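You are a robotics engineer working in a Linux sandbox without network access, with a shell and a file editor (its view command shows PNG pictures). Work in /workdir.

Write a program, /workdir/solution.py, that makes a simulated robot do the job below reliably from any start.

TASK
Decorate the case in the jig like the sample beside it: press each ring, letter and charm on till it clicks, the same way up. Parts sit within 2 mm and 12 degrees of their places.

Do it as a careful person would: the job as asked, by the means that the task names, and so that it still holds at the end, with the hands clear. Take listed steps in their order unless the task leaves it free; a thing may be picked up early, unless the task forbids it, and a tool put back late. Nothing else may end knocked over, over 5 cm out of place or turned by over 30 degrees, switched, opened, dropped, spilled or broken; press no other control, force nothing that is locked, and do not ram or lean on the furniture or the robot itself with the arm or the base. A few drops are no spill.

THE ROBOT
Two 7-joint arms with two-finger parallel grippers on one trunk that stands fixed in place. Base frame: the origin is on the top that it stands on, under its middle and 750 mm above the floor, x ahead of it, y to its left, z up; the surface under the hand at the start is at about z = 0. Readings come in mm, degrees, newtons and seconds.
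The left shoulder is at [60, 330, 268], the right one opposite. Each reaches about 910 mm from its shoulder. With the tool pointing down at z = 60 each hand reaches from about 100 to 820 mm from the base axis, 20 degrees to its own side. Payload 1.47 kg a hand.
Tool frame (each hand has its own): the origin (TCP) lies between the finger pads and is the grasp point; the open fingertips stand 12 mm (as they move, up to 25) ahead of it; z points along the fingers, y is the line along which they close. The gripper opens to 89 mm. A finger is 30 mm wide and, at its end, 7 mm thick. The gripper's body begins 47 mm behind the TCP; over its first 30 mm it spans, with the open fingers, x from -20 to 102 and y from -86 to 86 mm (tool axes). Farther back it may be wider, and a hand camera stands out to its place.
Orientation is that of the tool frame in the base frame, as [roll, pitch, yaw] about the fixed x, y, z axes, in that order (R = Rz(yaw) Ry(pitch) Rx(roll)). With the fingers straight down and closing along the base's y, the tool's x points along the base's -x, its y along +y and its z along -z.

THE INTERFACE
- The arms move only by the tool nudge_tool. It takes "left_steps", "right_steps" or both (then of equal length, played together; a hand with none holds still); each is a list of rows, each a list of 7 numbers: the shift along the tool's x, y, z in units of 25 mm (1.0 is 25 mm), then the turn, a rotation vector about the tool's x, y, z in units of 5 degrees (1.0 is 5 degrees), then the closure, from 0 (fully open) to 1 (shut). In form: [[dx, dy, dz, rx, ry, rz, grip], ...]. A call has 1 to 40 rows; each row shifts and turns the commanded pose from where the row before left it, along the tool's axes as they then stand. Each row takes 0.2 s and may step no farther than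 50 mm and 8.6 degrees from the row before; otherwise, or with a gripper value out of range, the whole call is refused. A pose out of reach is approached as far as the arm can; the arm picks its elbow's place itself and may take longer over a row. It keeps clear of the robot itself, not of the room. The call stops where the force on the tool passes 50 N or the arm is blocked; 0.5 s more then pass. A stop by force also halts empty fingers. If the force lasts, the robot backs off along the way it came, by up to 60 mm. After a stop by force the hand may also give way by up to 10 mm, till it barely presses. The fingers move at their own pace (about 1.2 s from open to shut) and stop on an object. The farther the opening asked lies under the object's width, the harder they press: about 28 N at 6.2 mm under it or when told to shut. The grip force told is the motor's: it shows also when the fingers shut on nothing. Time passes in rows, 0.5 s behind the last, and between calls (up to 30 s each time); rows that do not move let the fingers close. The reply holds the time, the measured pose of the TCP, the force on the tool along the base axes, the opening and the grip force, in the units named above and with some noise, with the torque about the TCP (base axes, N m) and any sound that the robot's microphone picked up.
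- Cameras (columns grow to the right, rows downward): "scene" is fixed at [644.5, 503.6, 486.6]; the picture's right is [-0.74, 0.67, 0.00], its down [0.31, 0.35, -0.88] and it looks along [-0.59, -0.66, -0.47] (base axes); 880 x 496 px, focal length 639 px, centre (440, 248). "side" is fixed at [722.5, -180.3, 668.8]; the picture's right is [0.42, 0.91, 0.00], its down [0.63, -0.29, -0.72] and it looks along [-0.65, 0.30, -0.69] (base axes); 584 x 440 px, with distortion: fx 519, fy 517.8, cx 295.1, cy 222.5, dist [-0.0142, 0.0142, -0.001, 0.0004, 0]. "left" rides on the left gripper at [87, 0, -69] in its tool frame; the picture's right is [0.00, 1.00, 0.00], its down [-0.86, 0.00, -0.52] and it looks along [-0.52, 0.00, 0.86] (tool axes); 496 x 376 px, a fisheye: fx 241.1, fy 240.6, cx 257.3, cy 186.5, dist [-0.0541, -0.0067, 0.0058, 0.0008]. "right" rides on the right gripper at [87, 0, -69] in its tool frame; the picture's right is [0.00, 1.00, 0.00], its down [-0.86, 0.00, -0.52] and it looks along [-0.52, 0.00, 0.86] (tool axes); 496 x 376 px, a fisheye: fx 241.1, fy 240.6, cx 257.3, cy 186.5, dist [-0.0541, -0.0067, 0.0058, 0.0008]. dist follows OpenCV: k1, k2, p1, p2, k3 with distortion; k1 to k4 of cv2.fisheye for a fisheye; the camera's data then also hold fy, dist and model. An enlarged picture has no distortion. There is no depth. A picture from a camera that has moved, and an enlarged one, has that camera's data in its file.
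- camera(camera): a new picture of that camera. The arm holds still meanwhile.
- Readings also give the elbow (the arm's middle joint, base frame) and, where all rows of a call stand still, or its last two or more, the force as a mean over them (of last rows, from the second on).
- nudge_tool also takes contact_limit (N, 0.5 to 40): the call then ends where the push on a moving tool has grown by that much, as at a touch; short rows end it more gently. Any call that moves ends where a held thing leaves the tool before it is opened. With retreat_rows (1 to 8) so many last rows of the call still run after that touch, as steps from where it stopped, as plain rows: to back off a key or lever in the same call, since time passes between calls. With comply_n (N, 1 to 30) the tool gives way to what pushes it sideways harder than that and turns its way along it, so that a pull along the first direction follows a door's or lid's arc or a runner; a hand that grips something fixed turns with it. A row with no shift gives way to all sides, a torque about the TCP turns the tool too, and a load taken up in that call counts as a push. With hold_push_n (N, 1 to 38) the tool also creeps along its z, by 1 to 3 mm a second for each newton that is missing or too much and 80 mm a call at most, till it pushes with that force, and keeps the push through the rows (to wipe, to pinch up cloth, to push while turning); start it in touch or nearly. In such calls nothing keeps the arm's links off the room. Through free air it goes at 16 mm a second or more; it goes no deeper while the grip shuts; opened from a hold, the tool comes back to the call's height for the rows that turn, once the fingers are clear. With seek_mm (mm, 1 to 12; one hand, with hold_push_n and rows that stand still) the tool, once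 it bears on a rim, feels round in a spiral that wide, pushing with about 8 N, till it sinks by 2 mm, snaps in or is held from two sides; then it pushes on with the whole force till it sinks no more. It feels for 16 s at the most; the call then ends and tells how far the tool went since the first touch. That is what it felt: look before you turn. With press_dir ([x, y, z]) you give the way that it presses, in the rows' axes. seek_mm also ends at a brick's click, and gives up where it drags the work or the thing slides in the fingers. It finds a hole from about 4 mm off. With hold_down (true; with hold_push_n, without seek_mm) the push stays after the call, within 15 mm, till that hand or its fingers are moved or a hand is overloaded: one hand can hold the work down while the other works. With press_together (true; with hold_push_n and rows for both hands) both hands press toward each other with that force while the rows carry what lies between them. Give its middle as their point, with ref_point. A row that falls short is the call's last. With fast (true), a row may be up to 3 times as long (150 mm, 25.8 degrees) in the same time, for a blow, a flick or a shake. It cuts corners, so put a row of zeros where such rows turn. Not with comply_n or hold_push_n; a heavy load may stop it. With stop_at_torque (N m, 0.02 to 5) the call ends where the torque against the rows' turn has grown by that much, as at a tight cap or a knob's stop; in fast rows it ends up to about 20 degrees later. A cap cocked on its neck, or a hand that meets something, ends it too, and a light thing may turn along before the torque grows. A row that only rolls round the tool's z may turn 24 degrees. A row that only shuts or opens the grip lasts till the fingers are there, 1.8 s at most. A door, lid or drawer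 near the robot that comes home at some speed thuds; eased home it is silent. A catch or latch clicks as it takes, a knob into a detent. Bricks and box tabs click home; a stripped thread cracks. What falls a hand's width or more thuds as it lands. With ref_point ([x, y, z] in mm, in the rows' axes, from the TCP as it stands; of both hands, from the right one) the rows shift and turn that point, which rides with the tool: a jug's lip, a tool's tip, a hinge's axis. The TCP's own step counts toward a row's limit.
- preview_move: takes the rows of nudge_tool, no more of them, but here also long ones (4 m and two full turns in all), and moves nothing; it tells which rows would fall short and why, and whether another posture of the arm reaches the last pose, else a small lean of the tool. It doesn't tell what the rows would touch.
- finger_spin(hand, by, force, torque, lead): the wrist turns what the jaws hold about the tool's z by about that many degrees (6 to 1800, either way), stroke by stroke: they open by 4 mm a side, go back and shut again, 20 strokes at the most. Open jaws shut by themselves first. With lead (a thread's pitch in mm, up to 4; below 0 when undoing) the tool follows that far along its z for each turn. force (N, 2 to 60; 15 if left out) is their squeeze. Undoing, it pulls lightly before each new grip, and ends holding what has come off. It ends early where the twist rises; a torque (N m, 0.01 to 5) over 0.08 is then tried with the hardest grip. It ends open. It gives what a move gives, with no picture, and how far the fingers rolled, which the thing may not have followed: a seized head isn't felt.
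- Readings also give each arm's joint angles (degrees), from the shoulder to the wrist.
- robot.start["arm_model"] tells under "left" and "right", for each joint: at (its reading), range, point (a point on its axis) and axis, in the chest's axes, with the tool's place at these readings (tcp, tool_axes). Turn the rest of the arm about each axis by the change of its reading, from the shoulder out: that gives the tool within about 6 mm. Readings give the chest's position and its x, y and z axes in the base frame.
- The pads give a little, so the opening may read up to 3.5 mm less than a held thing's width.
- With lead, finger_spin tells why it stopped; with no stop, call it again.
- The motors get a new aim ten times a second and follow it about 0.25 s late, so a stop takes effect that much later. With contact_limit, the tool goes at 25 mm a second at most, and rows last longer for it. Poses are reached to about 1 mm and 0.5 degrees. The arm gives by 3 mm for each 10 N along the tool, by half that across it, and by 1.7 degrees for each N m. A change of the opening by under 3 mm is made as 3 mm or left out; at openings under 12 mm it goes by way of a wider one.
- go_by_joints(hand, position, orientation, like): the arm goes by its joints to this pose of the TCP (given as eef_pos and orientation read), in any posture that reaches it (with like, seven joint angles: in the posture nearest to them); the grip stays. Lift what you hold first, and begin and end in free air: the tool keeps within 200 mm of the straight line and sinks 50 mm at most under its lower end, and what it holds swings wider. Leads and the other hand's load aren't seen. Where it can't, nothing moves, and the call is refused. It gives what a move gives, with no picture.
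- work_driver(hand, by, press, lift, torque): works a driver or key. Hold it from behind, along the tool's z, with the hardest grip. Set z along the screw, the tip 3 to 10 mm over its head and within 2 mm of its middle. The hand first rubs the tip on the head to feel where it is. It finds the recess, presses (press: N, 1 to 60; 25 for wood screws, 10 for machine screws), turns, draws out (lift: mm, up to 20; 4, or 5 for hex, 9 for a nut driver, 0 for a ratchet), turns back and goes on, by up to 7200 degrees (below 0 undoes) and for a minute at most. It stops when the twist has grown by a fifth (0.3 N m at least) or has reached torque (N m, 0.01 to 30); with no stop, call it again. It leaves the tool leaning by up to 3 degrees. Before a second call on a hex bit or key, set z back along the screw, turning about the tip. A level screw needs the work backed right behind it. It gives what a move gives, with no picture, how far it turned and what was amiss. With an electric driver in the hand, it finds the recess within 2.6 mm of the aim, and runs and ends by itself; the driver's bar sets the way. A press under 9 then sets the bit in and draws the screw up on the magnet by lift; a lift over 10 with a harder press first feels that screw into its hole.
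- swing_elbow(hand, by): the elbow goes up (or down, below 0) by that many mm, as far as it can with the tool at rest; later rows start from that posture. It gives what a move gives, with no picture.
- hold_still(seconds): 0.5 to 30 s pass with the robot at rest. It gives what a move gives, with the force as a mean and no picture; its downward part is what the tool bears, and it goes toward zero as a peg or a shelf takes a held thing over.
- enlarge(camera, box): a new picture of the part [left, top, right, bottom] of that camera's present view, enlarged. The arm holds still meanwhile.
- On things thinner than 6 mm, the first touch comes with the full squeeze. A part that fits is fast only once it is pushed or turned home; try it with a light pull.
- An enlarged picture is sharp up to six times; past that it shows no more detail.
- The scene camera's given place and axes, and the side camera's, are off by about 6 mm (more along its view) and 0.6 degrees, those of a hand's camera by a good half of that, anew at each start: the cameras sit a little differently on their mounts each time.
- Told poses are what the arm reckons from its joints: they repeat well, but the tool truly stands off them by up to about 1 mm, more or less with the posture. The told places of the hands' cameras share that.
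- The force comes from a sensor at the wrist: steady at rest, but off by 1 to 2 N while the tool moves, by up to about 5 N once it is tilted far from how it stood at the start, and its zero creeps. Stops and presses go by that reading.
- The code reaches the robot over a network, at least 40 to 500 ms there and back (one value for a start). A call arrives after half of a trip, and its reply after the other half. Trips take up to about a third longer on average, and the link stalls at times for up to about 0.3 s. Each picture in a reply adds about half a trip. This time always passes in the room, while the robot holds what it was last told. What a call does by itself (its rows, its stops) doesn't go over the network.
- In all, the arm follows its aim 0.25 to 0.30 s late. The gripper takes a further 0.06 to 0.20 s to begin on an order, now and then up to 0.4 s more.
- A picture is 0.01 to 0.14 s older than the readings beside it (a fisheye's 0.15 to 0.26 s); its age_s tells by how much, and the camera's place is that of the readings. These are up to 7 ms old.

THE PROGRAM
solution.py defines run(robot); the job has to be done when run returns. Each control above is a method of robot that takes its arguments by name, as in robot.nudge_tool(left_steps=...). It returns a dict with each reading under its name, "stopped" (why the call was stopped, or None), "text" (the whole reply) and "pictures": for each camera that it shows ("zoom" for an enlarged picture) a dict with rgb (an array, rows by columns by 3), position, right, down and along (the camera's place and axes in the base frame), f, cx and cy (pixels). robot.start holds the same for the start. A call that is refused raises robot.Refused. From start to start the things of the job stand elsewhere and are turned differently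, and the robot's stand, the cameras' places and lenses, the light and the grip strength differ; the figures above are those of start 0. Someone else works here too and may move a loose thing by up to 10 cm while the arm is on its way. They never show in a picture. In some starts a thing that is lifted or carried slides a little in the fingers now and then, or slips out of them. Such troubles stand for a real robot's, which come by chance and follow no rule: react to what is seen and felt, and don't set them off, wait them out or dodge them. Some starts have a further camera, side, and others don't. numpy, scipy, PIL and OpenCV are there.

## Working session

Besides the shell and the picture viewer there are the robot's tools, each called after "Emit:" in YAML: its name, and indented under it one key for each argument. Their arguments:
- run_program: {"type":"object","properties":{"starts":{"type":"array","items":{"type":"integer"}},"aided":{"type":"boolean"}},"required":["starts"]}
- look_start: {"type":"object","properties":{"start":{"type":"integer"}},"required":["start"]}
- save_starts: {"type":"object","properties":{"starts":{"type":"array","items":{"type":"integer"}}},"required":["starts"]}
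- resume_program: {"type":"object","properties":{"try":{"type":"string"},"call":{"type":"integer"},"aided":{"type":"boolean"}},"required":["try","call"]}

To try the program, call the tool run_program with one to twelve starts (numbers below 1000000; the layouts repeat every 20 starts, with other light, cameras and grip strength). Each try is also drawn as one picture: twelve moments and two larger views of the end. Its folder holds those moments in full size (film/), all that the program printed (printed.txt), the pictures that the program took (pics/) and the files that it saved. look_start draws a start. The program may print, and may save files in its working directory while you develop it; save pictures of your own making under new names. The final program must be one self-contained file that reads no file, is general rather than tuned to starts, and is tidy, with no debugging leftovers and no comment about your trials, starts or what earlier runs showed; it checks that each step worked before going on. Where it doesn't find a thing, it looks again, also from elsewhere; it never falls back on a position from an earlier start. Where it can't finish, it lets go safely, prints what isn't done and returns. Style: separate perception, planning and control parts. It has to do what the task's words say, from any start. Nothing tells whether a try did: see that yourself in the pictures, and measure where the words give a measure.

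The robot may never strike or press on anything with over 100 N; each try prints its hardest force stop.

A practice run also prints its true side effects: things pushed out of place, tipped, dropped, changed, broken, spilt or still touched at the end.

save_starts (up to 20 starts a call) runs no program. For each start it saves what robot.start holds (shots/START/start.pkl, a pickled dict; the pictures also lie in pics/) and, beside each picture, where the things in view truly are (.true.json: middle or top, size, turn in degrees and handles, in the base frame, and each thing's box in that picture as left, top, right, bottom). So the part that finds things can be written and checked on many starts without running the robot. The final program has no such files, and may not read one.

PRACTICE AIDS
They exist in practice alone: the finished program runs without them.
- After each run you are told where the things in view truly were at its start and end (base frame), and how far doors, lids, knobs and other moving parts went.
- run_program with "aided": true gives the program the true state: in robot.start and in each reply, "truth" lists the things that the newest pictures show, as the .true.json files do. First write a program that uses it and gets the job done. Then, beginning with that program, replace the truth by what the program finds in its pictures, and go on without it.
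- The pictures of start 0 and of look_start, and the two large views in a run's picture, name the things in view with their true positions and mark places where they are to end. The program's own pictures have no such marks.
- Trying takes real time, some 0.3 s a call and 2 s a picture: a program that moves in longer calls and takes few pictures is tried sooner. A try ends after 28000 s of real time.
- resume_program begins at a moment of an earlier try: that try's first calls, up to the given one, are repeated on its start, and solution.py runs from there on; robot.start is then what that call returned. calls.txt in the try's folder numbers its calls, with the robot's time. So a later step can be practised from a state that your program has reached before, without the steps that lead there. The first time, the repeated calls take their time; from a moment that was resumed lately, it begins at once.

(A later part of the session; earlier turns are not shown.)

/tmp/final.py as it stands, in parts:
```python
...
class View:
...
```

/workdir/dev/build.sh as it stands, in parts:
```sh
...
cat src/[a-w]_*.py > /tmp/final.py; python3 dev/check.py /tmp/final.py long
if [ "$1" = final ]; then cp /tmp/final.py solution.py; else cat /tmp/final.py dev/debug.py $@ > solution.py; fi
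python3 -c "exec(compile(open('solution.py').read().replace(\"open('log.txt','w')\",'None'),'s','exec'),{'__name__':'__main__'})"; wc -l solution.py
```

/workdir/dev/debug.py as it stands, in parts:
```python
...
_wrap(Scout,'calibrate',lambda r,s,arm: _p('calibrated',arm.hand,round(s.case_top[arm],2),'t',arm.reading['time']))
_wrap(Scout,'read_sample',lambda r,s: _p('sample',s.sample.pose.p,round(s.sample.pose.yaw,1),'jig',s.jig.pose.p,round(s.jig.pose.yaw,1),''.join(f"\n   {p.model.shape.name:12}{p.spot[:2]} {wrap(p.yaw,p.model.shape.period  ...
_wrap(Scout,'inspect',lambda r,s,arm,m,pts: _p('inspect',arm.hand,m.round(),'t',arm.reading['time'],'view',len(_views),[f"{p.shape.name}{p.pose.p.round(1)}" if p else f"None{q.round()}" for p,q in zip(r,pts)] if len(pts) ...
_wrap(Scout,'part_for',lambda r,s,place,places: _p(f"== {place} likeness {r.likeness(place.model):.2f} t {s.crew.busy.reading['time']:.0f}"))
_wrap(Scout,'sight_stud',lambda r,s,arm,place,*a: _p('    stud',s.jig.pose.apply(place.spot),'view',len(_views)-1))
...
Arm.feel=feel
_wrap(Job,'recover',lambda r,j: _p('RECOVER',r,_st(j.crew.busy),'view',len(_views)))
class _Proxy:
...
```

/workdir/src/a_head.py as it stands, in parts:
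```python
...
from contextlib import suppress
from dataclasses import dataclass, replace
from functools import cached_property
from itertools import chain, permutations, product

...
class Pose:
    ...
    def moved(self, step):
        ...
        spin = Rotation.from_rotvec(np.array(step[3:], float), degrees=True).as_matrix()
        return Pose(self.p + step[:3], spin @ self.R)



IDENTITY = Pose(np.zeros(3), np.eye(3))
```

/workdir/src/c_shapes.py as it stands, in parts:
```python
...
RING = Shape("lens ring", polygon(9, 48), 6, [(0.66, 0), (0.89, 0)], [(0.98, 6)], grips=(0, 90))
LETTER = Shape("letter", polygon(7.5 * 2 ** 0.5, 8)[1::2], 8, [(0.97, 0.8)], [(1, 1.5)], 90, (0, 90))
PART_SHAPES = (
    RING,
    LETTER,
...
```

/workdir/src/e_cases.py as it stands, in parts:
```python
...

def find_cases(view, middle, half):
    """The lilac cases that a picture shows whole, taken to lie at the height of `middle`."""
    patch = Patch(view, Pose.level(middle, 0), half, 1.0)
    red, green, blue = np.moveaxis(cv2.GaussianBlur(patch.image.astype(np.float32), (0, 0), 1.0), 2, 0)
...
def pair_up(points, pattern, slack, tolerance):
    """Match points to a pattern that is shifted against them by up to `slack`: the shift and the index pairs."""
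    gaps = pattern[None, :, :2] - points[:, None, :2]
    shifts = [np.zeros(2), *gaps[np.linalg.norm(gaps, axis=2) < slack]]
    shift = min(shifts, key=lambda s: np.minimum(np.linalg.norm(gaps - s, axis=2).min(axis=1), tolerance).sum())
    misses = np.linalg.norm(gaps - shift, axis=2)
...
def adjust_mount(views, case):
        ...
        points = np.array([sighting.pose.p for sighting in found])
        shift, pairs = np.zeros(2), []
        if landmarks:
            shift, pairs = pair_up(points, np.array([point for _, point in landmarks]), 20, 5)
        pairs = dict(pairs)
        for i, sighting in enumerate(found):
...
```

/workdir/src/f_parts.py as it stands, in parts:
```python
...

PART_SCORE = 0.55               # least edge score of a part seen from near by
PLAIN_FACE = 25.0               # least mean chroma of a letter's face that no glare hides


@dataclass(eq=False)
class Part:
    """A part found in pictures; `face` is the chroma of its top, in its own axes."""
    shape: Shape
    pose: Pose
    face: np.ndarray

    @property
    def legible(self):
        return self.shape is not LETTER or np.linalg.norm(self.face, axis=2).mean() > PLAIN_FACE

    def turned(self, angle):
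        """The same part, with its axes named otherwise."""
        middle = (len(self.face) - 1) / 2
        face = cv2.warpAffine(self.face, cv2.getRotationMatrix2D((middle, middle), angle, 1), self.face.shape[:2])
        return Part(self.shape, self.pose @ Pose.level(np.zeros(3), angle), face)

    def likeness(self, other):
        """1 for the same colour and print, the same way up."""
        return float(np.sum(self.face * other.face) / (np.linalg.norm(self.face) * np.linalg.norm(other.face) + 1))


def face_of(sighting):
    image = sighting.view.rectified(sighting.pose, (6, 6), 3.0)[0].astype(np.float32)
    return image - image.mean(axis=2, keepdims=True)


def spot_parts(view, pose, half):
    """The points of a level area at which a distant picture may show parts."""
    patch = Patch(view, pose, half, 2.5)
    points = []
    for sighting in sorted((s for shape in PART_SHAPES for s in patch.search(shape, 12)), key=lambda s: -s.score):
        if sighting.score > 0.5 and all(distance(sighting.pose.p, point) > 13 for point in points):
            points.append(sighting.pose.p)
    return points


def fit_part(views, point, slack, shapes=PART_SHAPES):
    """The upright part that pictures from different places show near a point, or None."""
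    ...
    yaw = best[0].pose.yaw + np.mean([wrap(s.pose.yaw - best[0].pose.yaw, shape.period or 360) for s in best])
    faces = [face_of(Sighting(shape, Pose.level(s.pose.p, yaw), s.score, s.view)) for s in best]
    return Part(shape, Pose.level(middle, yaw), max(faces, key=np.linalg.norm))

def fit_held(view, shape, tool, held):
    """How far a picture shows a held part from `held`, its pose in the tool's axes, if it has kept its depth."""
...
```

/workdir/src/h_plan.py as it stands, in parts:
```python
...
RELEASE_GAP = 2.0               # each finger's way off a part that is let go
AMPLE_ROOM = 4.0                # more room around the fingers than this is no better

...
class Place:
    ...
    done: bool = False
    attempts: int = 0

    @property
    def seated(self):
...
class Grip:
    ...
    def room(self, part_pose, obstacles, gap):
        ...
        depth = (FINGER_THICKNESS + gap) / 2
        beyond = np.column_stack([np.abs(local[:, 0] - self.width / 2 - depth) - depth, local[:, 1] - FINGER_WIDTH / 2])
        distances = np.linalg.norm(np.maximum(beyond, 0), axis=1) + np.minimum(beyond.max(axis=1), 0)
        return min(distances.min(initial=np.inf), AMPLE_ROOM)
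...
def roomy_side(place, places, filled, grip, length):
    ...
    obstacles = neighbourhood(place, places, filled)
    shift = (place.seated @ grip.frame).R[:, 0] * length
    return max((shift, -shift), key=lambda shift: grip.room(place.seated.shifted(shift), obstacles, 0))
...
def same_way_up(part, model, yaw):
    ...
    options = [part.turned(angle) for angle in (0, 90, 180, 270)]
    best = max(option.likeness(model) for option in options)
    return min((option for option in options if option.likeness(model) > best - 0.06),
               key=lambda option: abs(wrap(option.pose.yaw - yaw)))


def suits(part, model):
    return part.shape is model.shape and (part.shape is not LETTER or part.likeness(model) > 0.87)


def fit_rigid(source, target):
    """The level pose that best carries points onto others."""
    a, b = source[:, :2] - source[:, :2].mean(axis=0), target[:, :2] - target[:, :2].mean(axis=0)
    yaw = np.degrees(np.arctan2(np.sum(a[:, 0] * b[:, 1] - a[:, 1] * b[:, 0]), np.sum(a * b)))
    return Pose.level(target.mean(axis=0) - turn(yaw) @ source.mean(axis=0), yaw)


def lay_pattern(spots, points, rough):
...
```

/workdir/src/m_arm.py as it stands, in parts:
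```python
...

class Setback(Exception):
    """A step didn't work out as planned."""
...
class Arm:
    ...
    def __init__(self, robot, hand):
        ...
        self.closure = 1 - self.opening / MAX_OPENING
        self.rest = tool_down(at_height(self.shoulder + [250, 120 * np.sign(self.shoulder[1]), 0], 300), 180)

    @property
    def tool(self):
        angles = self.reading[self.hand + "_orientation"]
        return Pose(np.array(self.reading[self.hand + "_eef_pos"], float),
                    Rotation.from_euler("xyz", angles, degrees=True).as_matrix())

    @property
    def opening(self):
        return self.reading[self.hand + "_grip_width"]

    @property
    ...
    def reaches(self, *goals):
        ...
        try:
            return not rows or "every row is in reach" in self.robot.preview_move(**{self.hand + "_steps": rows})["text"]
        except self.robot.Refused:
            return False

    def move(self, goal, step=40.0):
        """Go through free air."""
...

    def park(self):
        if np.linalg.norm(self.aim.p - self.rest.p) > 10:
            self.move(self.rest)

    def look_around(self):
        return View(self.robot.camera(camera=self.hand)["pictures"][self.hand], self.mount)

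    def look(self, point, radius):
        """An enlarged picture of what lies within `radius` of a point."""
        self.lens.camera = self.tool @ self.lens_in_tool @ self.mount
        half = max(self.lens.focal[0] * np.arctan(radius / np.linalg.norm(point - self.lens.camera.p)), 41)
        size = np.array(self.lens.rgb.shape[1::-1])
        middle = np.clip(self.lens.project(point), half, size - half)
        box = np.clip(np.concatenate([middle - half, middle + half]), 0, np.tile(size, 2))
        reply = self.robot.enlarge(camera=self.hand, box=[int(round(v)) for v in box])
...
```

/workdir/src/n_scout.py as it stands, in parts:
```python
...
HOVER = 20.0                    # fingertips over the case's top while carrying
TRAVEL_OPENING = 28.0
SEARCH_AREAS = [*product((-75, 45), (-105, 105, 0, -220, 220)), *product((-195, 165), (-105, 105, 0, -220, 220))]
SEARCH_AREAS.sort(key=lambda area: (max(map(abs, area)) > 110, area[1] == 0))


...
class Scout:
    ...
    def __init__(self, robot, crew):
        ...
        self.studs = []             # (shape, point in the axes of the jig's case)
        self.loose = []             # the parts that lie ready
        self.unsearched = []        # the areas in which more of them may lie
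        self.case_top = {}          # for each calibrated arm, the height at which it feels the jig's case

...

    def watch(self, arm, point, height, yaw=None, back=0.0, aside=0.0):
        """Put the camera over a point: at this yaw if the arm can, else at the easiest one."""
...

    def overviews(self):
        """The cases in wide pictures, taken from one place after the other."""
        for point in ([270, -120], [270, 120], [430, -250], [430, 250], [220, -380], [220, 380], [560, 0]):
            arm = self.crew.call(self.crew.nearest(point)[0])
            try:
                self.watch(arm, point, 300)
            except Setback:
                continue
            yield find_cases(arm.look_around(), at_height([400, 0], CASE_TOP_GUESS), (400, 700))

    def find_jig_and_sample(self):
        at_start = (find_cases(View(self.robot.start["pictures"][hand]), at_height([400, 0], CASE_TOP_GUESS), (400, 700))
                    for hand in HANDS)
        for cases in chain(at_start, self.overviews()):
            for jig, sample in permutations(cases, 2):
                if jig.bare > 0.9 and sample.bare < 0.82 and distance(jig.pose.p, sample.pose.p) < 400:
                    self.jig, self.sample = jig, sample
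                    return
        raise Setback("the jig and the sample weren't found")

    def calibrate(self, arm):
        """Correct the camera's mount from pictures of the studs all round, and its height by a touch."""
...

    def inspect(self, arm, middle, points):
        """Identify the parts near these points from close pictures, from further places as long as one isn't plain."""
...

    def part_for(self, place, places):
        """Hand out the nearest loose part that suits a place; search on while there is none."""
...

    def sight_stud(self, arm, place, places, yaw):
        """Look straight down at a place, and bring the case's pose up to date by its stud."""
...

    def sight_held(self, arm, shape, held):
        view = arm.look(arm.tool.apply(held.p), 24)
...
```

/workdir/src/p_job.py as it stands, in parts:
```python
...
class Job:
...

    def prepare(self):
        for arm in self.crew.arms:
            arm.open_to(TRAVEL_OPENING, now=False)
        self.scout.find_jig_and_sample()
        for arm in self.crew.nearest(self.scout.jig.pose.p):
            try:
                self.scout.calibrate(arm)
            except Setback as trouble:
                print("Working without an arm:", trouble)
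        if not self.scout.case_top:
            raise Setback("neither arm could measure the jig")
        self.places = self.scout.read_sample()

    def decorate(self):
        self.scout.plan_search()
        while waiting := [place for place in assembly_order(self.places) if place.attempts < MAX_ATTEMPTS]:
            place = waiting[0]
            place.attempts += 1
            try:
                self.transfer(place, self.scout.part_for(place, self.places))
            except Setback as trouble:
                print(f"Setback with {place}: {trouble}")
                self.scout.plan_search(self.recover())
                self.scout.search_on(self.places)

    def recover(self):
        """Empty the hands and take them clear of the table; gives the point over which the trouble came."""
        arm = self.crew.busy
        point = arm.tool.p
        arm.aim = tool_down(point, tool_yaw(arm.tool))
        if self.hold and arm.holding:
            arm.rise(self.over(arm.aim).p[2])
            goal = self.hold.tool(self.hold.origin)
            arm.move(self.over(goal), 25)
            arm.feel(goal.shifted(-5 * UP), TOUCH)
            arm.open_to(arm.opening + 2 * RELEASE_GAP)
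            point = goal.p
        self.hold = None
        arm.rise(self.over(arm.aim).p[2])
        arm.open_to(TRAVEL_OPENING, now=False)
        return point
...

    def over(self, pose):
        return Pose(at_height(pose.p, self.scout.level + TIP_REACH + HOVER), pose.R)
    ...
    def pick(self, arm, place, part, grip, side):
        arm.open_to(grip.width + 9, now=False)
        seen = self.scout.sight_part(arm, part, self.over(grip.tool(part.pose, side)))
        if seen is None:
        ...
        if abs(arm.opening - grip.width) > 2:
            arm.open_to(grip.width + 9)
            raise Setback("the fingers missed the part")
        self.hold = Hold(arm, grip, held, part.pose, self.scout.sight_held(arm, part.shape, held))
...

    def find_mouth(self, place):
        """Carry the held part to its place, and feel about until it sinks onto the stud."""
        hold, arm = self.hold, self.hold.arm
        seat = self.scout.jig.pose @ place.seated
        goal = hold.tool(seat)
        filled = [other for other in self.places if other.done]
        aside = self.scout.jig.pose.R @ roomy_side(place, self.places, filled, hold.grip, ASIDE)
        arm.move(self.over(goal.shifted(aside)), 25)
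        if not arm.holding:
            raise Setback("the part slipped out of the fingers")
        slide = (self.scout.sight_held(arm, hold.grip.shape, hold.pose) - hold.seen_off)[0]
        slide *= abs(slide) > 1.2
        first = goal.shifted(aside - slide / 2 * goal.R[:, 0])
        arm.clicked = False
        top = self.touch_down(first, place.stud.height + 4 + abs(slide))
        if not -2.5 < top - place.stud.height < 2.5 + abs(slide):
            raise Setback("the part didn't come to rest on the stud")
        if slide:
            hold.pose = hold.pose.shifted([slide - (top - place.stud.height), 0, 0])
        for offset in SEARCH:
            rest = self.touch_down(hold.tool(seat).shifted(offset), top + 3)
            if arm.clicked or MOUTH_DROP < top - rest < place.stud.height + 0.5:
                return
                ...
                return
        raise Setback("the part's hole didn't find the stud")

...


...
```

```bash
cd /workdir && cp -r src /tmp/src_016 && python3 - <<'EOF'
def edit(p,*pairs):
    s=open(p).read()
    for a,b in pairs:
        assert s.count(a)==1,(p,a,s.count(a))
        s=s.replace(a,b)
    open(p,'w').write(s)
def between(p,a,b):
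    s=open(p).read(); i=s.index(a); return s[i:s.index(b,i)] if b else s[i:]

edit('src/a_head.py',('''        return Pose(self.p + step[:3], spin @ self.R)



''','''        return Pose(self.p + step[:3], spin @ self.R)


'''),('''IDENTITY = Pose(np.zeros(3), np.eye(3))
''','''IDENTITY = Pose(np.zeros(3), np.eye(3))

'''))
edit('src/c_shapes.py',(between('src/c_shapes.py','LETTER = Shape','PART_SHAPES'),
'''LETTER = Shape("letter", polygon(7.5 * 2 ** 0.5, 8)[1::2], 8, [(0.97, 0.8)],
               [(1, 1.5), (1, 6.5), (0.95, 7.5), (0.9, 7.8)], 90, (0, 90))
'''))

edit('src/f_parts.py',(between('src/f_parts.py','PART_SCORE = ','def fit_part'),
'''PART_SCORE = 0.55               # least edge score of a part seen from near by
PLAIN_TINT = 25.0               # least chroma of a letter's face that no glare hides
FACE_HALF, FACE_SCALE = 7.0, 4.0
FACE_INNER = (slice(6, -6), slice(6, -6))


@dataclass(eq=False)
class Part:
    """A part found in pictures. `score` tells how well its edges fit; `face` shows its top, in its own axes."""
    shape: Shape
    pose: Pose
    score: float
    face: np.ndarray

    @property
    def legible(self):
        return self.shape is not LETTER or np.linalg.norm(tint(self.face)) > PLAIN_TINT

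    def turned(self, angle):
        """The same part, with its axes named otherwise."""
        middle = (len(self.face) - 1) / 2
        spin = cv2.getRotationMatrix2D((middle, middle), angle, 1)
        face = cv2.warpAffine(self.face, spin, self.face.shape[:2], borderMode=cv2.BORDER_REPLICATE)
        return replace(self, pose=self.pose @ Pose.level(np.zeros(3), angle), face=face)

    def hue_likeness(self, other):
        """1 for the same hue."""
        own, others = tint(self.face), tint(other.face)
        return float(own @ others / (np.linalg.norm(own) * np.linalg.norm(others) + 1))

    def print_likeness(self, other):
        """1 for the same print, the same way up."""
        return float(cv2.matchTemplate(self.face, other.face[FACE_INNER], cv2.TM_CCOEFF_NORMED).max())


def tint(face):
    """A face's mean colour, less its grey."""
    colour = face[FACE_INNER].mean(axis=(0, 1))
    return colour - colour.mean()


def spot_parts(view, areas, half):
    """The points at which a distant picture may show parts whose tops lie in one of these level areas."""
    patches = [Patch(view, area, half, 2.5) for area in areas]
    sightings = [sighting for patch in patches for shape in PART_SHAPES for sighting in patch.search(shape, 12)]
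    apart = 13 * view.focal[0] / np.linalg.norm(areas[0].p - view.camera.p)
    points = []
    for sighting in sorted(sightings, key=lambda sighting: -sighting.score):
        pixel = view.project(sighting.pose.p)
        if sighting.score > 0.5 and all(distance(pixel, view.project(point)) > apart for point in points):
            points.append(sighting.pose.p)
    return np.reshape(points, (-1, 3))


'''),(between('src/f_parts.py','    faces = [face_of','def fit_held'),
'''    faces = [s.view.rectified(Pose.level(s.pose.p, yaw), (FACE_HALF, FACE_HALF), FACE_SCALE)[0] for s in best]
    clearest = max(faces, key=lambda face: np.linalg.norm(tint(face)))
    return Part(shape, Pose.level(middle, yaw), quality(best), clearest.astype(np.float32))


'''))

edit('src/e_cases.py',('''    """Match points to a pattern that is shifted against them by up to `slack`: the shift and the index pairs."""
''','''    """Match points to a pattern that is shifted against them by up to `slack`: the shift and the index pairs."""
    if not len(points) or not len(pattern):
        return np.zeros(2), []
'''),('''        shift, pairs = np.zeros(2), []
        if landmarks:
            shift, pairs = pair_up(points, np.array([point for _, point in landmarks]), 20, 5)
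''','''        shift, pairs = pair_up(points, np.array([point for _, point in landmarks]), 20, 5)
'''),('''

def find_cases(''','''
    @property
    def rim(self):
        """Points along the edge of what the case lies in."""
        corners = (CASE_SIZE / 2 + 8) * [[1, 1], [-1, 1], [-1, -1], [1, -1]]
        sides = np.linspace(corners, np.roll(corners, 1, axis=0), 60).reshape(-1, 2)
        return self.pose.apply(np.pad(sides, ((0, 0), (0, 1))))


def find_cases('''))

edit('src/h_plan.py',('''    attempts: int = 0
''','''    attempts: int = 0
    tried: list = field(default_factory=list)       # the ways of holding its part that were chosen so far
'''),('''AMPLE_ROOM = 4.0 ''','''PICK_GAP = 4.5                  # and off one that is about to be taken
AMPLE_ROOM = 4.0 '''),
('''    best = max(option.likeness(model) for option in options)
    return min((option for option in options if option.likeness(model) > best - 0.06),
''','''    best = max(option.print_likeness(model) for option in options)
    return min((option for option in options if option.print_likeness(model) > best - 0.08),
'''),(between('src/h_plan.py','def suits','def fit_rigid'),
'''def suits(part, model):
    """Whether a part is of the model's kind: a letter by its print and hue, another by its outline or its hue."""
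    if part.shape is not model.shape:
        return False
    same_hue = part.hue_likeness(model) > 0.9
    if part.shape is LETTER:
        return same_hue and part.print_likeness(model) > 0.78
    return same_hue or part.score > 0.68


'''),('''        beyond = np.column_stack([np.abs(local[:, 0] - self.width / 2 - depth) - depth, local[:, 1] - FINGER_WIDTH / 2])
''','''        beyond = np.abs(local[:, :2] - [self.width / 2 + depth, 0]) - [depth, FINGER_WIDTH / 2]
'''))
edit('src/a_head.py',('import dataclass, replace','import dataclass, field, replace'))

edit('src/m_arm.py',('''class Setback(Exception):''','''REST_POSTURE = np.array([-30, -40, 40, 135, 20, 80, 10])    # of the left arm: its shoulder leaves the other arm room


class Setback(Exception):'''),
('''        self.rest = tool_down(at_height(self.shoulder + [250, 120 * np.sign(self.shoulder[1]), 0], 300), 180)
''','''        side = np.sign(self.shoulder[1])
        self.rest = tool_down(at_height(self.shoulder + [250, 120 * side, 0], 300), 180)
        self.rest_posture = REST_POSTURE * np.resize([side, 1], 7)
'''),(between('src/m_arm.py','    def park(self)','    def look_around'),
'''    def park(self):
        """Go out of the other arm's way, into a posture from which every joint has room again."""
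        if np.linalg.norm(self.aim.p - self.rest.p) < 10:
            return
        with suppress(Setback):
            self.move(self.rest)
        if self.aim.p[2] > self.rest.p[2] - 100:
            angles = Rotation.from_matrix(self.rest.R).as_euler("xyz", degrees=True)
            with suppress(self.robot.Refused):
                self.reading = self.robot.go_by_joints(hand=self.hand, position=self.rest.p.tolist(),
                                                       orientation=angles.tolist(), like=self.rest_posture.tolist())
                self.aim = self.tool

'''),('''        try:
            return not rows or "every row is in reach" in self.robot.preview_move(**{self.hand + "_steps": rows})["text"]
        except self.robot.Refused:
            return False
''','''        with suppress(self.robot.Refused):
            return not rows or "every row is in" in self.robot.preview_move(**{self.hand + "_steps": rows})["text"]
        return False
'''))

p='src/n_scout.py'
edit(p,('''TRAVEL_OPENING = 28.0
''','''TRAVEL_OPENING = 28.0
VIEWPOINTS = ((40, 0), (70, 55), (70, -55))                     # the camera's way back and aside from a point
STATIONS = np.array([(-10, -45), (-10, 45), (70, 0), (30, -110)])     # and from a viewpoint, for closer looks
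'''),('''        self.unsearched = []        # the areas in which more of them may lie
''','''        self.found = []             # all that ever did; what they stood on is still there
        self.unsearched = []        # the areas in which more of them may lie
        self.viewpoints = cycle(VIEWPOINTS)
        self.viewpoint = None       # that of the present search
'''),
(between(p,'    def watch(','    def overviews'),
'''    def watch(self, arm, point, height, yaw=None, viewpoint=(0, 0), then=()):
        """Put the camera over a point: at this yaw if the arm can and can go on to `then`, else at the easiest one."""
        poses = [vantage(point, height, (yaw or 0) + extra, *viewpoint) for extra in (0, 90, 180, 270)]
        wanted = poses[:1] if yaw is not None and arm.strain(poses[0]) < 1 else []
        for pose in wanted + sorted(poses[len(wanted):], key=arm.strain):
            if arm.reaches(pose, *then):
                return arm.move(pose)
        raise Setback(f"the {arm.hand} arm can't look at ({point[0]:.0f}, {point[1]:.0f})")

'''),
(between(p,'    def overviews','    def calibrate'),
'''    def overviews(self):
        """Wide pictures of the table: those of the start, then from one place after the other."""
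        for hand in HANDS:
            yield View(self.robot.start["pictures"][hand])
        for point in ([270, -120], [270, 120], [430, -250], [430, 250], [220, -380], [220, 380], [560, 0]):
            arm = self.crew.call(self.crew.nearest(point)[0])
            with suppress(Setback):
                self.watch(arm, point, 300)
                yield arm.look_around()

    def find_jig_and_sample(self):
        for view in self.overviews():
            for jig, sample in permutations(find_cases(view, at_height([400, 0], CASE_TOP_GUESS), (400, 700)), 2):
                if jig.bare > 0.9 and sample.bare < 0.82 and distance(jig.pose.p, sample.pose.p) < 400:
                    self.jig, self.sample = jig, sample
                    return
        raise Setback("the jig and the sample weren't found")

'''),
(between(p,'    def inspect','    def part_for'),
'''    def inspect(self, arm, middle, viewpoint, points):
        """Identify the parts near these points from close pictures, from further places as long as one isn't plain."""
        views, parts = [[] for _ in points], [None] * len(points)
        for count, station in enumerate(STATIONS + viewpoint):
            unsure = [i for i, part in enumerate(parts) if not (part and part.legible) and (part or count < 3)]
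            if not unsure:
                break
            with suppress(Setback):
                self.watch(arm, middle, self.level + SURVEY_HEIGHT, tool_yaw(arm.aim), station)
                for i in unsure:
                    views[i].append(arm.look(points[i], 28))
                    if len(views[i]) > 1:
                        parts[i] = fit_part(views[i] if parts[i] else views[i][-2:], points[i], 9) or parts[i]
        return parts

    def read_sample(self):
        """The places on the jig's case that get a part, each with the sample's part for it."""
        arm = self.surveyor(self.sample.pose.p)
        spots = np.array([spot for _, spot in self.studs])
        top, models = self.sample.pose.shifted(LETTER.height * UP), {}
        for viewpoint in VIEWPOINTS:
            unread = [i for i in range(len(spots)) if i not in models]
            if not unread:
                break
            self.watch(arm, top.p, self.level + SURVEY_HEIGHT + 30, None, viewpoint)
            pattern = lay_pattern(spots, spot_parts(arm.look(top.p, 100), [top], CASE_SIZE / 2 + 10), top)
            if pattern:
                parts = self.inspect(arm, top.p, viewpoint, pattern.apply(spots[unread]))
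                models.update((i, part) for i, part in zip(unread, parts) if part)
        if len(models) < 3:
            raise Setback("the sample's parts don't match the studs of the case")
        if len(models) < len(spots):
            print(f"The sample shows no part on {len(spots) - len(models)} of the studs; they stay bare.")
        self.sample.pose = fit_rigid(spots[list(models)], np.array([part.pose.p for part in models.values()]))
        return [Place(*self.studs[i], part, part.pose.yaw - self.sample.pose.yaw) for i, part in models.items()]

    def plan_search(self, near=None):
        """List the areas of the table to search: from `near` outward, or else those beside the jig first."""
        areas = [self.jig.pose @ Pose.level([x, y, 0], 0) for x, y in SEARCH_AREAS]
        if near is not None:
            areas.append(Pose(at_height(near, self.level), self.jig.pose.R))
            areas.sort(key=lambda area: distance(area.p, near))
        self.unsearched, self.viewpoint = areas, next(self.viewpoints)

    def search_on(self, places):
        """Add the loose parts that lie in the next area, on a post or low down, to those known."""
        def is_new(point):
            known = [part.pose for part in self.loose] + [self.jig.pose @ p.seated for p in places if p.done]
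            return not self.sample.holds(point) and all(np.linalg.norm(point - pose.p) > 9 for pose in known)

        area = self.unsearched.pop(0)
        arm = self.surveyor(area.p)
        with suppress(Setback):
            self.watch(arm, area.p, self.level + SURVEY_HEIGHT + 20, None, self.viewpoint)
            levels = [area.shifted(5 * UP), Pose(at_height(area.p, LETTER.height + 4), area.R)]
            spotted = filter(is_new, spot_parts(arm.look(area.p, 95), levels, (76, 72)))
            for part in self.inspect(arm, area.p, self.viewpoint, list(spotted)):
                if part and 2 < part.pose.p[2] < self.level + HOVER and is_new(part.pose.p):
                    self.loose.append(part)
                    self.found.append(part)

    def obstacles(self, part, places):
        """Points of what stands around a loose part."""
        others = [rim(other.shape, other.pose) for other in self.found if distance(other.pose.p, part.pose.p) > 9]
        on_case = [self.jig.pose.apply(points) for points in neighbourhood(None, places)]
        return np.vstack([self.jig.rim, self.sample.rim, *others, *on_case])

'''),
(between(p,'    def sight_stud','    def sight_held'),
'''    def sight_studs(self, arm, places, middle, radius):
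        """Where a picture of this much of the case shows the studs of these places, as far as they are bare."""
        self.jig.pose = Pose(at_height(self.jig.pose.p, self.case_top[arm]), self.jig.pose.R)
        expected = self.jig.pose.apply([place.spot + STUD.height * UP for place in places])
        points = np.array([sighting.pose.p for sighting in find_studs(arm.look(middle, radius), self.jig)])
        return {places[i]: points[j] - expected[i] for i, j in pair_up(expected, points, 7, 1.5)[1]}

    def sight_stud(self, arm, place, places, yaw):
        """Look straight down at a place, and bring the case's pose up to date by its stud."""
        for extra in (0, 180):
            target = (self.jig.pose @ place.tip).p
            self.watch(arm, target, self.level + LOOK_HEIGHT, yaw + extra)
            shifts = self.sight_studs(arm, [other for other in places if not other.done], target, 40)
            if place in shifts:
                self.jig.pose = self.jig.pose.shifted(shifts[place])
                return
            self.find_jig_again(arm)
        raise Setback("its stud isn't to be seen")

    def find_jig_again(self, arm):
        self.watch(arm, self.jig.pose.p, self.level + SURVEY_HEIGHT + 60, None, (70, 0))
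        cases = find_cases(arm.look(self.jig.pose.p, 200), self.jig.pose.p, (200, 200))
        for case in sorted(cases, key=lambda case: distance(case.pose.p, self.jig.pose.p))[:1]:
            if distance(case.pose.p, self.jig.pose.p) < 120 and not self.sample.holds(case.pose.p):
                yaw = self.jig.pose.yaw + wrap(case.pose.yaw - self.jig.pose.yaw, 180)
                self.jig.pose = Pose.level(case.pose.p, yaw)

    def sight_part(self, arm, part, hover):
        """Measure a part anew, from straight above and then from the pose in which the fingers wait over it."""
        self.watch(arm, part.pose.p, self.level + LOOK_HEIGHT, tool_yaw(hover), then=[hover])
        views = [arm.look(part.pose.p, 22)]
        arm.move(hover)
        views.append(arm.look(part.pose.p, 22))
        return fit_part(views, part.pose.p, 5, [part.shape])

'''))
edit('src/a_head.py',('import chain, permutations','import cycle, permutations'))
EOF
grep -n "neighbourhood\|filled" src/*.py
```

```text
src/h_plan.py:76:def neighbourhood(place, places, filled):
src/h_plan.py:78:    return [rim(other.model.shape, other.seated) if other in filled else rim(other.stud, other.tip)
src/h_plan.py:82:def roomy_side(place, places, filled, grip, length):
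src/h_plan.py:84:    obstacles = neighbourhood(place, places, filled)
src/h_plan.py:89:def rated_grips(place, places, filled):
src/h_plan.py:91:    shape, obstacles = place.model.shape, neighbourhood(place, places, filled)
src/n_scout.py:173:        on_case = [self.jig.pose.apply(points) for points in neighbourhood(None, places)]
src/p_job.py:142:        filled = [other for other in self.places if other.done]
src/p_job.py:143:        aside = self.scout.jig.pose.R @ roomy_side(place, self.places, filled, hold.grip, ASIDE)
```

```bash
cd /workdir && cat > dev/ed.py <<'EOF'
def edit(p,*pairs):
    s=open(p).read()
    for a,b in pairs:
        assert s.count(a)==1,(p,a,s.count(a))
        s=s.replace(a,b)
    open(p,'w').write(s)
def between(p,a,b):
    s=open(p).read(); i=s.index(a); return s[i:s.index(b,i)] if b else s[i:]
EOF
python3 - <<'EOF'
import sys; sys.path.insert(0,'dev')
from ed import *
p='src/h_plan.py'
edit(p,(between(p,'def neighbourhood','    shift = (place.seated'),
'''def neighbourhood(place, places, filled=()):
    """The rims of the parts and bare studs around a place, once the places `filled` are done too."""
    return [rim(other.model.shape, other.seated) if other.done or other in filled else rim(other.stud, other.tip)
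            for other in places if other is not place]


def roomy_side(place, places, grip, length):
    """A shift of this length along the fingers' closing, to the side where they have more room."""
    obstacles = neighbourhood(place, places)
'''),('def rated_grips(place, places, filled):','def rated_grips(place, places, filled=()):'))
edit('src/n_scout.py',('np.linalg.norm(point - pose.p) > 9 for','np.linalg.norm(point - pose.p) > 7 for'),
('''                self.loose = []
                raise''','''                self.loose = []
                place.attempts += 1
                raise'''))
p='src/p_job.py'
edit(p,(between(p,'    def prepare','    def over('),
'''    def prepare(self):
        """Find the two cases, measure the jig with each arm, and read from the sample what goes where."""
        for arm in self.crew.arms:
            arm.open_to(TRAVEL_OPENING, now=False)
        self.scout.find_jig_and_sample()
        for arm in 2 * self.crew.nearest(self.scout.jig.pose.p):
            try:
                if arm not in self.scout.case_top:
                    self.scout.calibrate(arm)
            except Setback as trouble:
                print("Setback in measuring the jig:", trouble)
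                self.recover()
                with suppress(Setback):
                    self.scout.find_jig_again(arm)
        if not self.scout.case_top:
            raise Setback("neither arm could measure the jig")
        self.places = self.scout.read_sample()

    def decorate(self):
        """Fill the places; after a setback, look around where it came and try anew."""
        self.scout.plan_search()
        while waiting := [place for place in assembly_order(self.places) if place.attempts < MAX_ATTEMPTS]:
            place = waiting[0]
            place.attempts += 1
            try:
                self.transfer(place, self.scout.part_for(place, self.places))
            except Setback as trouble:
                print(f"Setback with {place}: {trouble}")
                self.scout.plan_search(self.recover())
                self.scout.search_on(self.places)

    def recover(self):
        """Empty the hands and take them clear of the table; gives the point over which the trouble came."""
        arm = self.crew.busy
        arm.aim = tool_down(arm.tool.p, tool_yaw(arm.tool))
        if self.hold and arm.holding:
            with suppress(Setback):
                arm.rise(self.over(arm.aim).p[2])
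                arm.move(self.over(self.hold.tool(self.hold.origin)), 25)
            arm.feel(Pose(at_height(arm.aim.p, TIP_REACH - 5), arm.aim.R), TOUCH)
            arm.open_to(arm.opening + 2 * RELEASE_GAP)
        self.hold = None
        point = arm.tool.p
        with suppress(Setback):
            arm.rise(self.over(arm.aim).p[2])
        arm.open_to(TRAVEL_OPENING, now=False)
        return point

    def choose(self, place, part):
        """The arm, grip and camera side that leave most room, strain least and haven't failed, among those in reach."""
        seat = self.scout.jig.pose @ place.seated
        obstacles = self.scout.obstacles(part, self.places)
        options = {}
        for worth, grip in rated_grips(place, self.places):
            worth = min(worth, grip.room(part.pose, obstacles, RELEASE_GAP))
            for arm, side in product(self.scout.case_top, (90, -90)):
                way = arm, grip.direction, side
                strain = max(arm.strain(grip.tool(pose, side)) for pose in (part.pose, seat))
                cost = strain ** 2 + 3 * (strain > 1) + place.tried.count(way) - min(worth, 2.5) - 0.3 * worth
                options[way] = min(options.get(way, (np.inf, None)), (cost, grip), key=itemgetter(0))
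        for way in sorted(options, key=lambda way: options[way][0]):
            (arm, _, side), grip = way, options[way][1]
            pick, put = grip.tool(part.pose, side), grip.tool(seat, side)
            if self.crew.call(arm).reaches(self.over(pick), pick, self.over(pick), self.over(put), put):
                place.tried.append(way)
                return arm, grip, side
        raise Setback("no arm reaches both it and its place")

'''),
('''        arm.open_to(grip.width + 9, now=False)
        seen''','''        spare = grip.room(part.pose, self.scout.obstacles(part, self.places), RELEASE_GAP)
        opening = grip.width + 2 * np.clip(RELEASE_GAP + spare - 1, RELEASE_GAP, PICK_GAP)
        arm.open_to(opening, now=False)
        seen'''),
('''            arm.open_to(grip.width + 9)
''','''            arm.open_to(opening)
'''),
(between(p,'    def find_mouth','    def press(self'),
'''    def find_mouth(self, place):
        """Carry the held part to its place, and feel about until it sinks onto the stud."""
        hold, arm, stud = self.hold, self.hold.arm, place.stud.height
        seat = self.scout.jig.pose @ place.seated
        aside = self.scout.jig.pose.R @ roomy_side(place, self.places, hold.grip, ASIDE)
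        first = hold.tool(seat).shifted(aside)
        arm.move(self.over(first), 25)
        if not arm.holding:
            raise Setback("the part slipped out of the fingers")
        slide = (self.scout.sight_held(arm, hold.grip.shape, hold.pose) - hold.seen_off)[0]
        slide *= abs(slide) > 1.2
        goals = [first.shifted(-slide / 2 * first.R[:, 0])]
        arm.clicked = False
        rests = [self.touch_down(goals[0], stud + 4 + abs(slide))]
        if not -2.5 < rests[0] - stud < 2.5 + abs(slide):
            raise Setback("the part didn't come to rest on the stud")
        if slide:
            hold.pose = hold.pose.shifted([slide - (rests[0] - stud), 0, 0])
        for offset in SEARCH:
            goals.append(hold.tool(seat).shifted(offset))
            rests.append(self.touch_down(goals[-1], rests[0] + 3))
            lowest = int(np.argmin(rests))
            mouth = max(rest for rest in rests if rest <= rests[lowest] + stud + 0.5) - MOUTH_DROP
            if arm.clicked or rests[-1] == rests[lowest] < mouth:
                return
            if rests[lowest] < mouth:
                rests[lowest] = self.touch_down(goals[lowest], rests[-1] + 3)
                if rests[lowest] < mouth:
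                    return
        raise Setback("the part's hole didn't find the stud")

'''),
(between(p,'def run(robot)',None),
'''    def check(self):
        """Look the case over; a place whose stud shows is open again."""
        arm = self.scout.surveyor(self.scout.jig.pose.p)
        self.scout.watch(arm, self.scout.jig.pose.p, self.scout.level + SURVEY_HEIGHT, None, VIEWPOINTS[0])
        for place in self.scout.sight_studs(arm, self.places, self.scout.jig.pose.p, 95):
            place.done = False

    def finish(self):
        self.recover()
        for arm in sorted(self.crew.arms, key=lambda arm: arm is not self.crew.busy):
            arm.park()
        undone = [place for place in self.places if not place.done]
        for place in undone:
            print("Not done:", place)
        print(f"{len(self.places) - len(undone)} of {len(self.places)} parts are on." if self.places else
              "Not done: no part is on.")


def run(robot):
    job = Job(robot)
    try:
        job.prepare()
        job.decorate()
        job.check()
        job.decorate()
    except (Setback, robot.Refused) as trouble:
        print("Stopped:", trouble)
    job.finish()
'''))
edit(p,('''            raise Setback("the part didn't click")


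    def check''','''            raise Setback("the part didn't click")

    def check'''))
edit('src/a_head.py',('from itertools import cycle, permutations, product\n','from itertools import cycle, permutations, product\nfrom operator import itemgetter\n'))
edit('dev/debug.py',("{np.linalg.norm(p.model.face,axis=2).mean():.0f}","q {p.model.score:.2f} {np.linalg.norm(tint(p.model.face)):.0f}"),
("lambda r,s,arm,m,pts:","lambda r,s,arm,m,vp,pts:"),('''f"{p.shape.name}{p.pose.p.round(1)}"''','''f"{p.shape.name}{p.pose.p.round(1)}{p.score:.2f}"'''),
("likeness {r.likeness(place.model):.2f}","likeness {r.print_likeness(place.model):.2f} {r.hue_likeness(place.model):.2f}"),
("_wrap(Job,'recover'","_wrap(Arm,'park',lambda r,a: a.reading is not _last.get(a.hand) and (_last.update({a.hand:a.reading}),_p('  parked',a.hand,np.round(a.reading[a.hand+'_joint angles']))))\n_wrap(Job,'recover'"))
EOF
dev/build.sh; sed -n '/def press_home/,$p' src/p_job.py
```

```text
unused globals []
long lines []
1393 solution.py
    def press_home(self, place):
        """Press the part on while it is held and, if that isn't enough, with the shut fingertips."""
        arm = self.hold.arm
        self.press(arm, PRESS_FORCES)
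        self.hold = None
        place.done = arm.clicked
        arm.open_to(arm.opening + 2 * RELEASE_GAP)
        arm.rise(self.over(arm.aim).p[2])
        if not arm.clicked:
            seat = self.scout.jig.pose @ place.seated
            tips = tool_down(seat.p + TIP_REACH * UP, tool_yaw(arm.aim))
            arm.open_to(0)
            if not arm.feel(tips.shifted(7 * UP), TOUCH) and arm.feel(tips.shifted(-2 * UP), TOUCH, 1.5):
                self.press(arm, PRESS_FORCES[1:])
            place.done = arm.clicked
            arm.rise(self.over(arm.aim).p[2])
            arm.open_to(TRAVEL_OPENING, now=False)
        if not place.done:
            raise Setback("the part didn't click")

    def check(self):
        """Look the case over; a place whose stud shows is open again."""
        arm = self.scout.surveyor(self.scout.jig.pose.p)
        self.scout.watch(arm, self.scout.jig.pose.p, self.scout.level + SURVEY_HEIGHT, None, VIEWPOINTS[0])
        for place in self.scout.sight_studs(arm, self.places, self.scout.jig.pose.p, 95):
            place.done = False

    def finish(self):
        self.recover()
        for arm in sorted(self.crew.arms, key=lambda arm: arm is not self.crew.busy):
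            arm.park()
        undone = [place for place in self.places if not place.done]
        for place in undone:
            print("Not done:", place)
        print(f"{len(self.places) - len(undone)} of {len(self.places)} parts are on." if self.places else
              "Not done: no part is on.")


def run(robot):
    job = Job(robot)
    try:
        job.prepare()
        job.decorate()
        job.check()
        job.decorate()
    except (Setback, robot.Refused) as trouble:
        print("Stopped:", trouble)
    job.finish()
```

```bash
cd /workdir && python3 - <<'EOF'
import sys; sys.path.insert(0,'dev')
from ed import *
p='src/p_job.py'
edit(p,(between(p,'    def check(','    def finish'),
'''    def check(self):
        """Look the case over; a place whose part has come off is open again."""
        for place in self.scout.bare_places([place for place in self.places if place.done]):
            place.done = False

'''))
p='src/n_scout.py'
edit(p,('''    def find_jig_again(''','''    def bare_places(self, places):
        """Those of these places on which close pictures show no part, but the stud."""
        arm = self.surveyor(self.jig.pose.p)
        seats = [(self.jig.pose @ place.seated).p for place in places]
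        parts = self.inspect(arm, self.jig.pose.p, VIEWPOINTS[0], seats)
        return [place for place, seat, part in zip(places, seats, parts)
                if not (part and distance(part.pose.p, seat) < 4) and self.sight_studs(arm, [place], seat, 40)]

    def find_jig_again('''))
edit('dev/debug.py',(" if len(pts)!=len(s.studs) else sum(p is None for p in r)",""))
EOF
dev/build.sh
```

```text
unused globals []
long lines []
1399 solution.py
```

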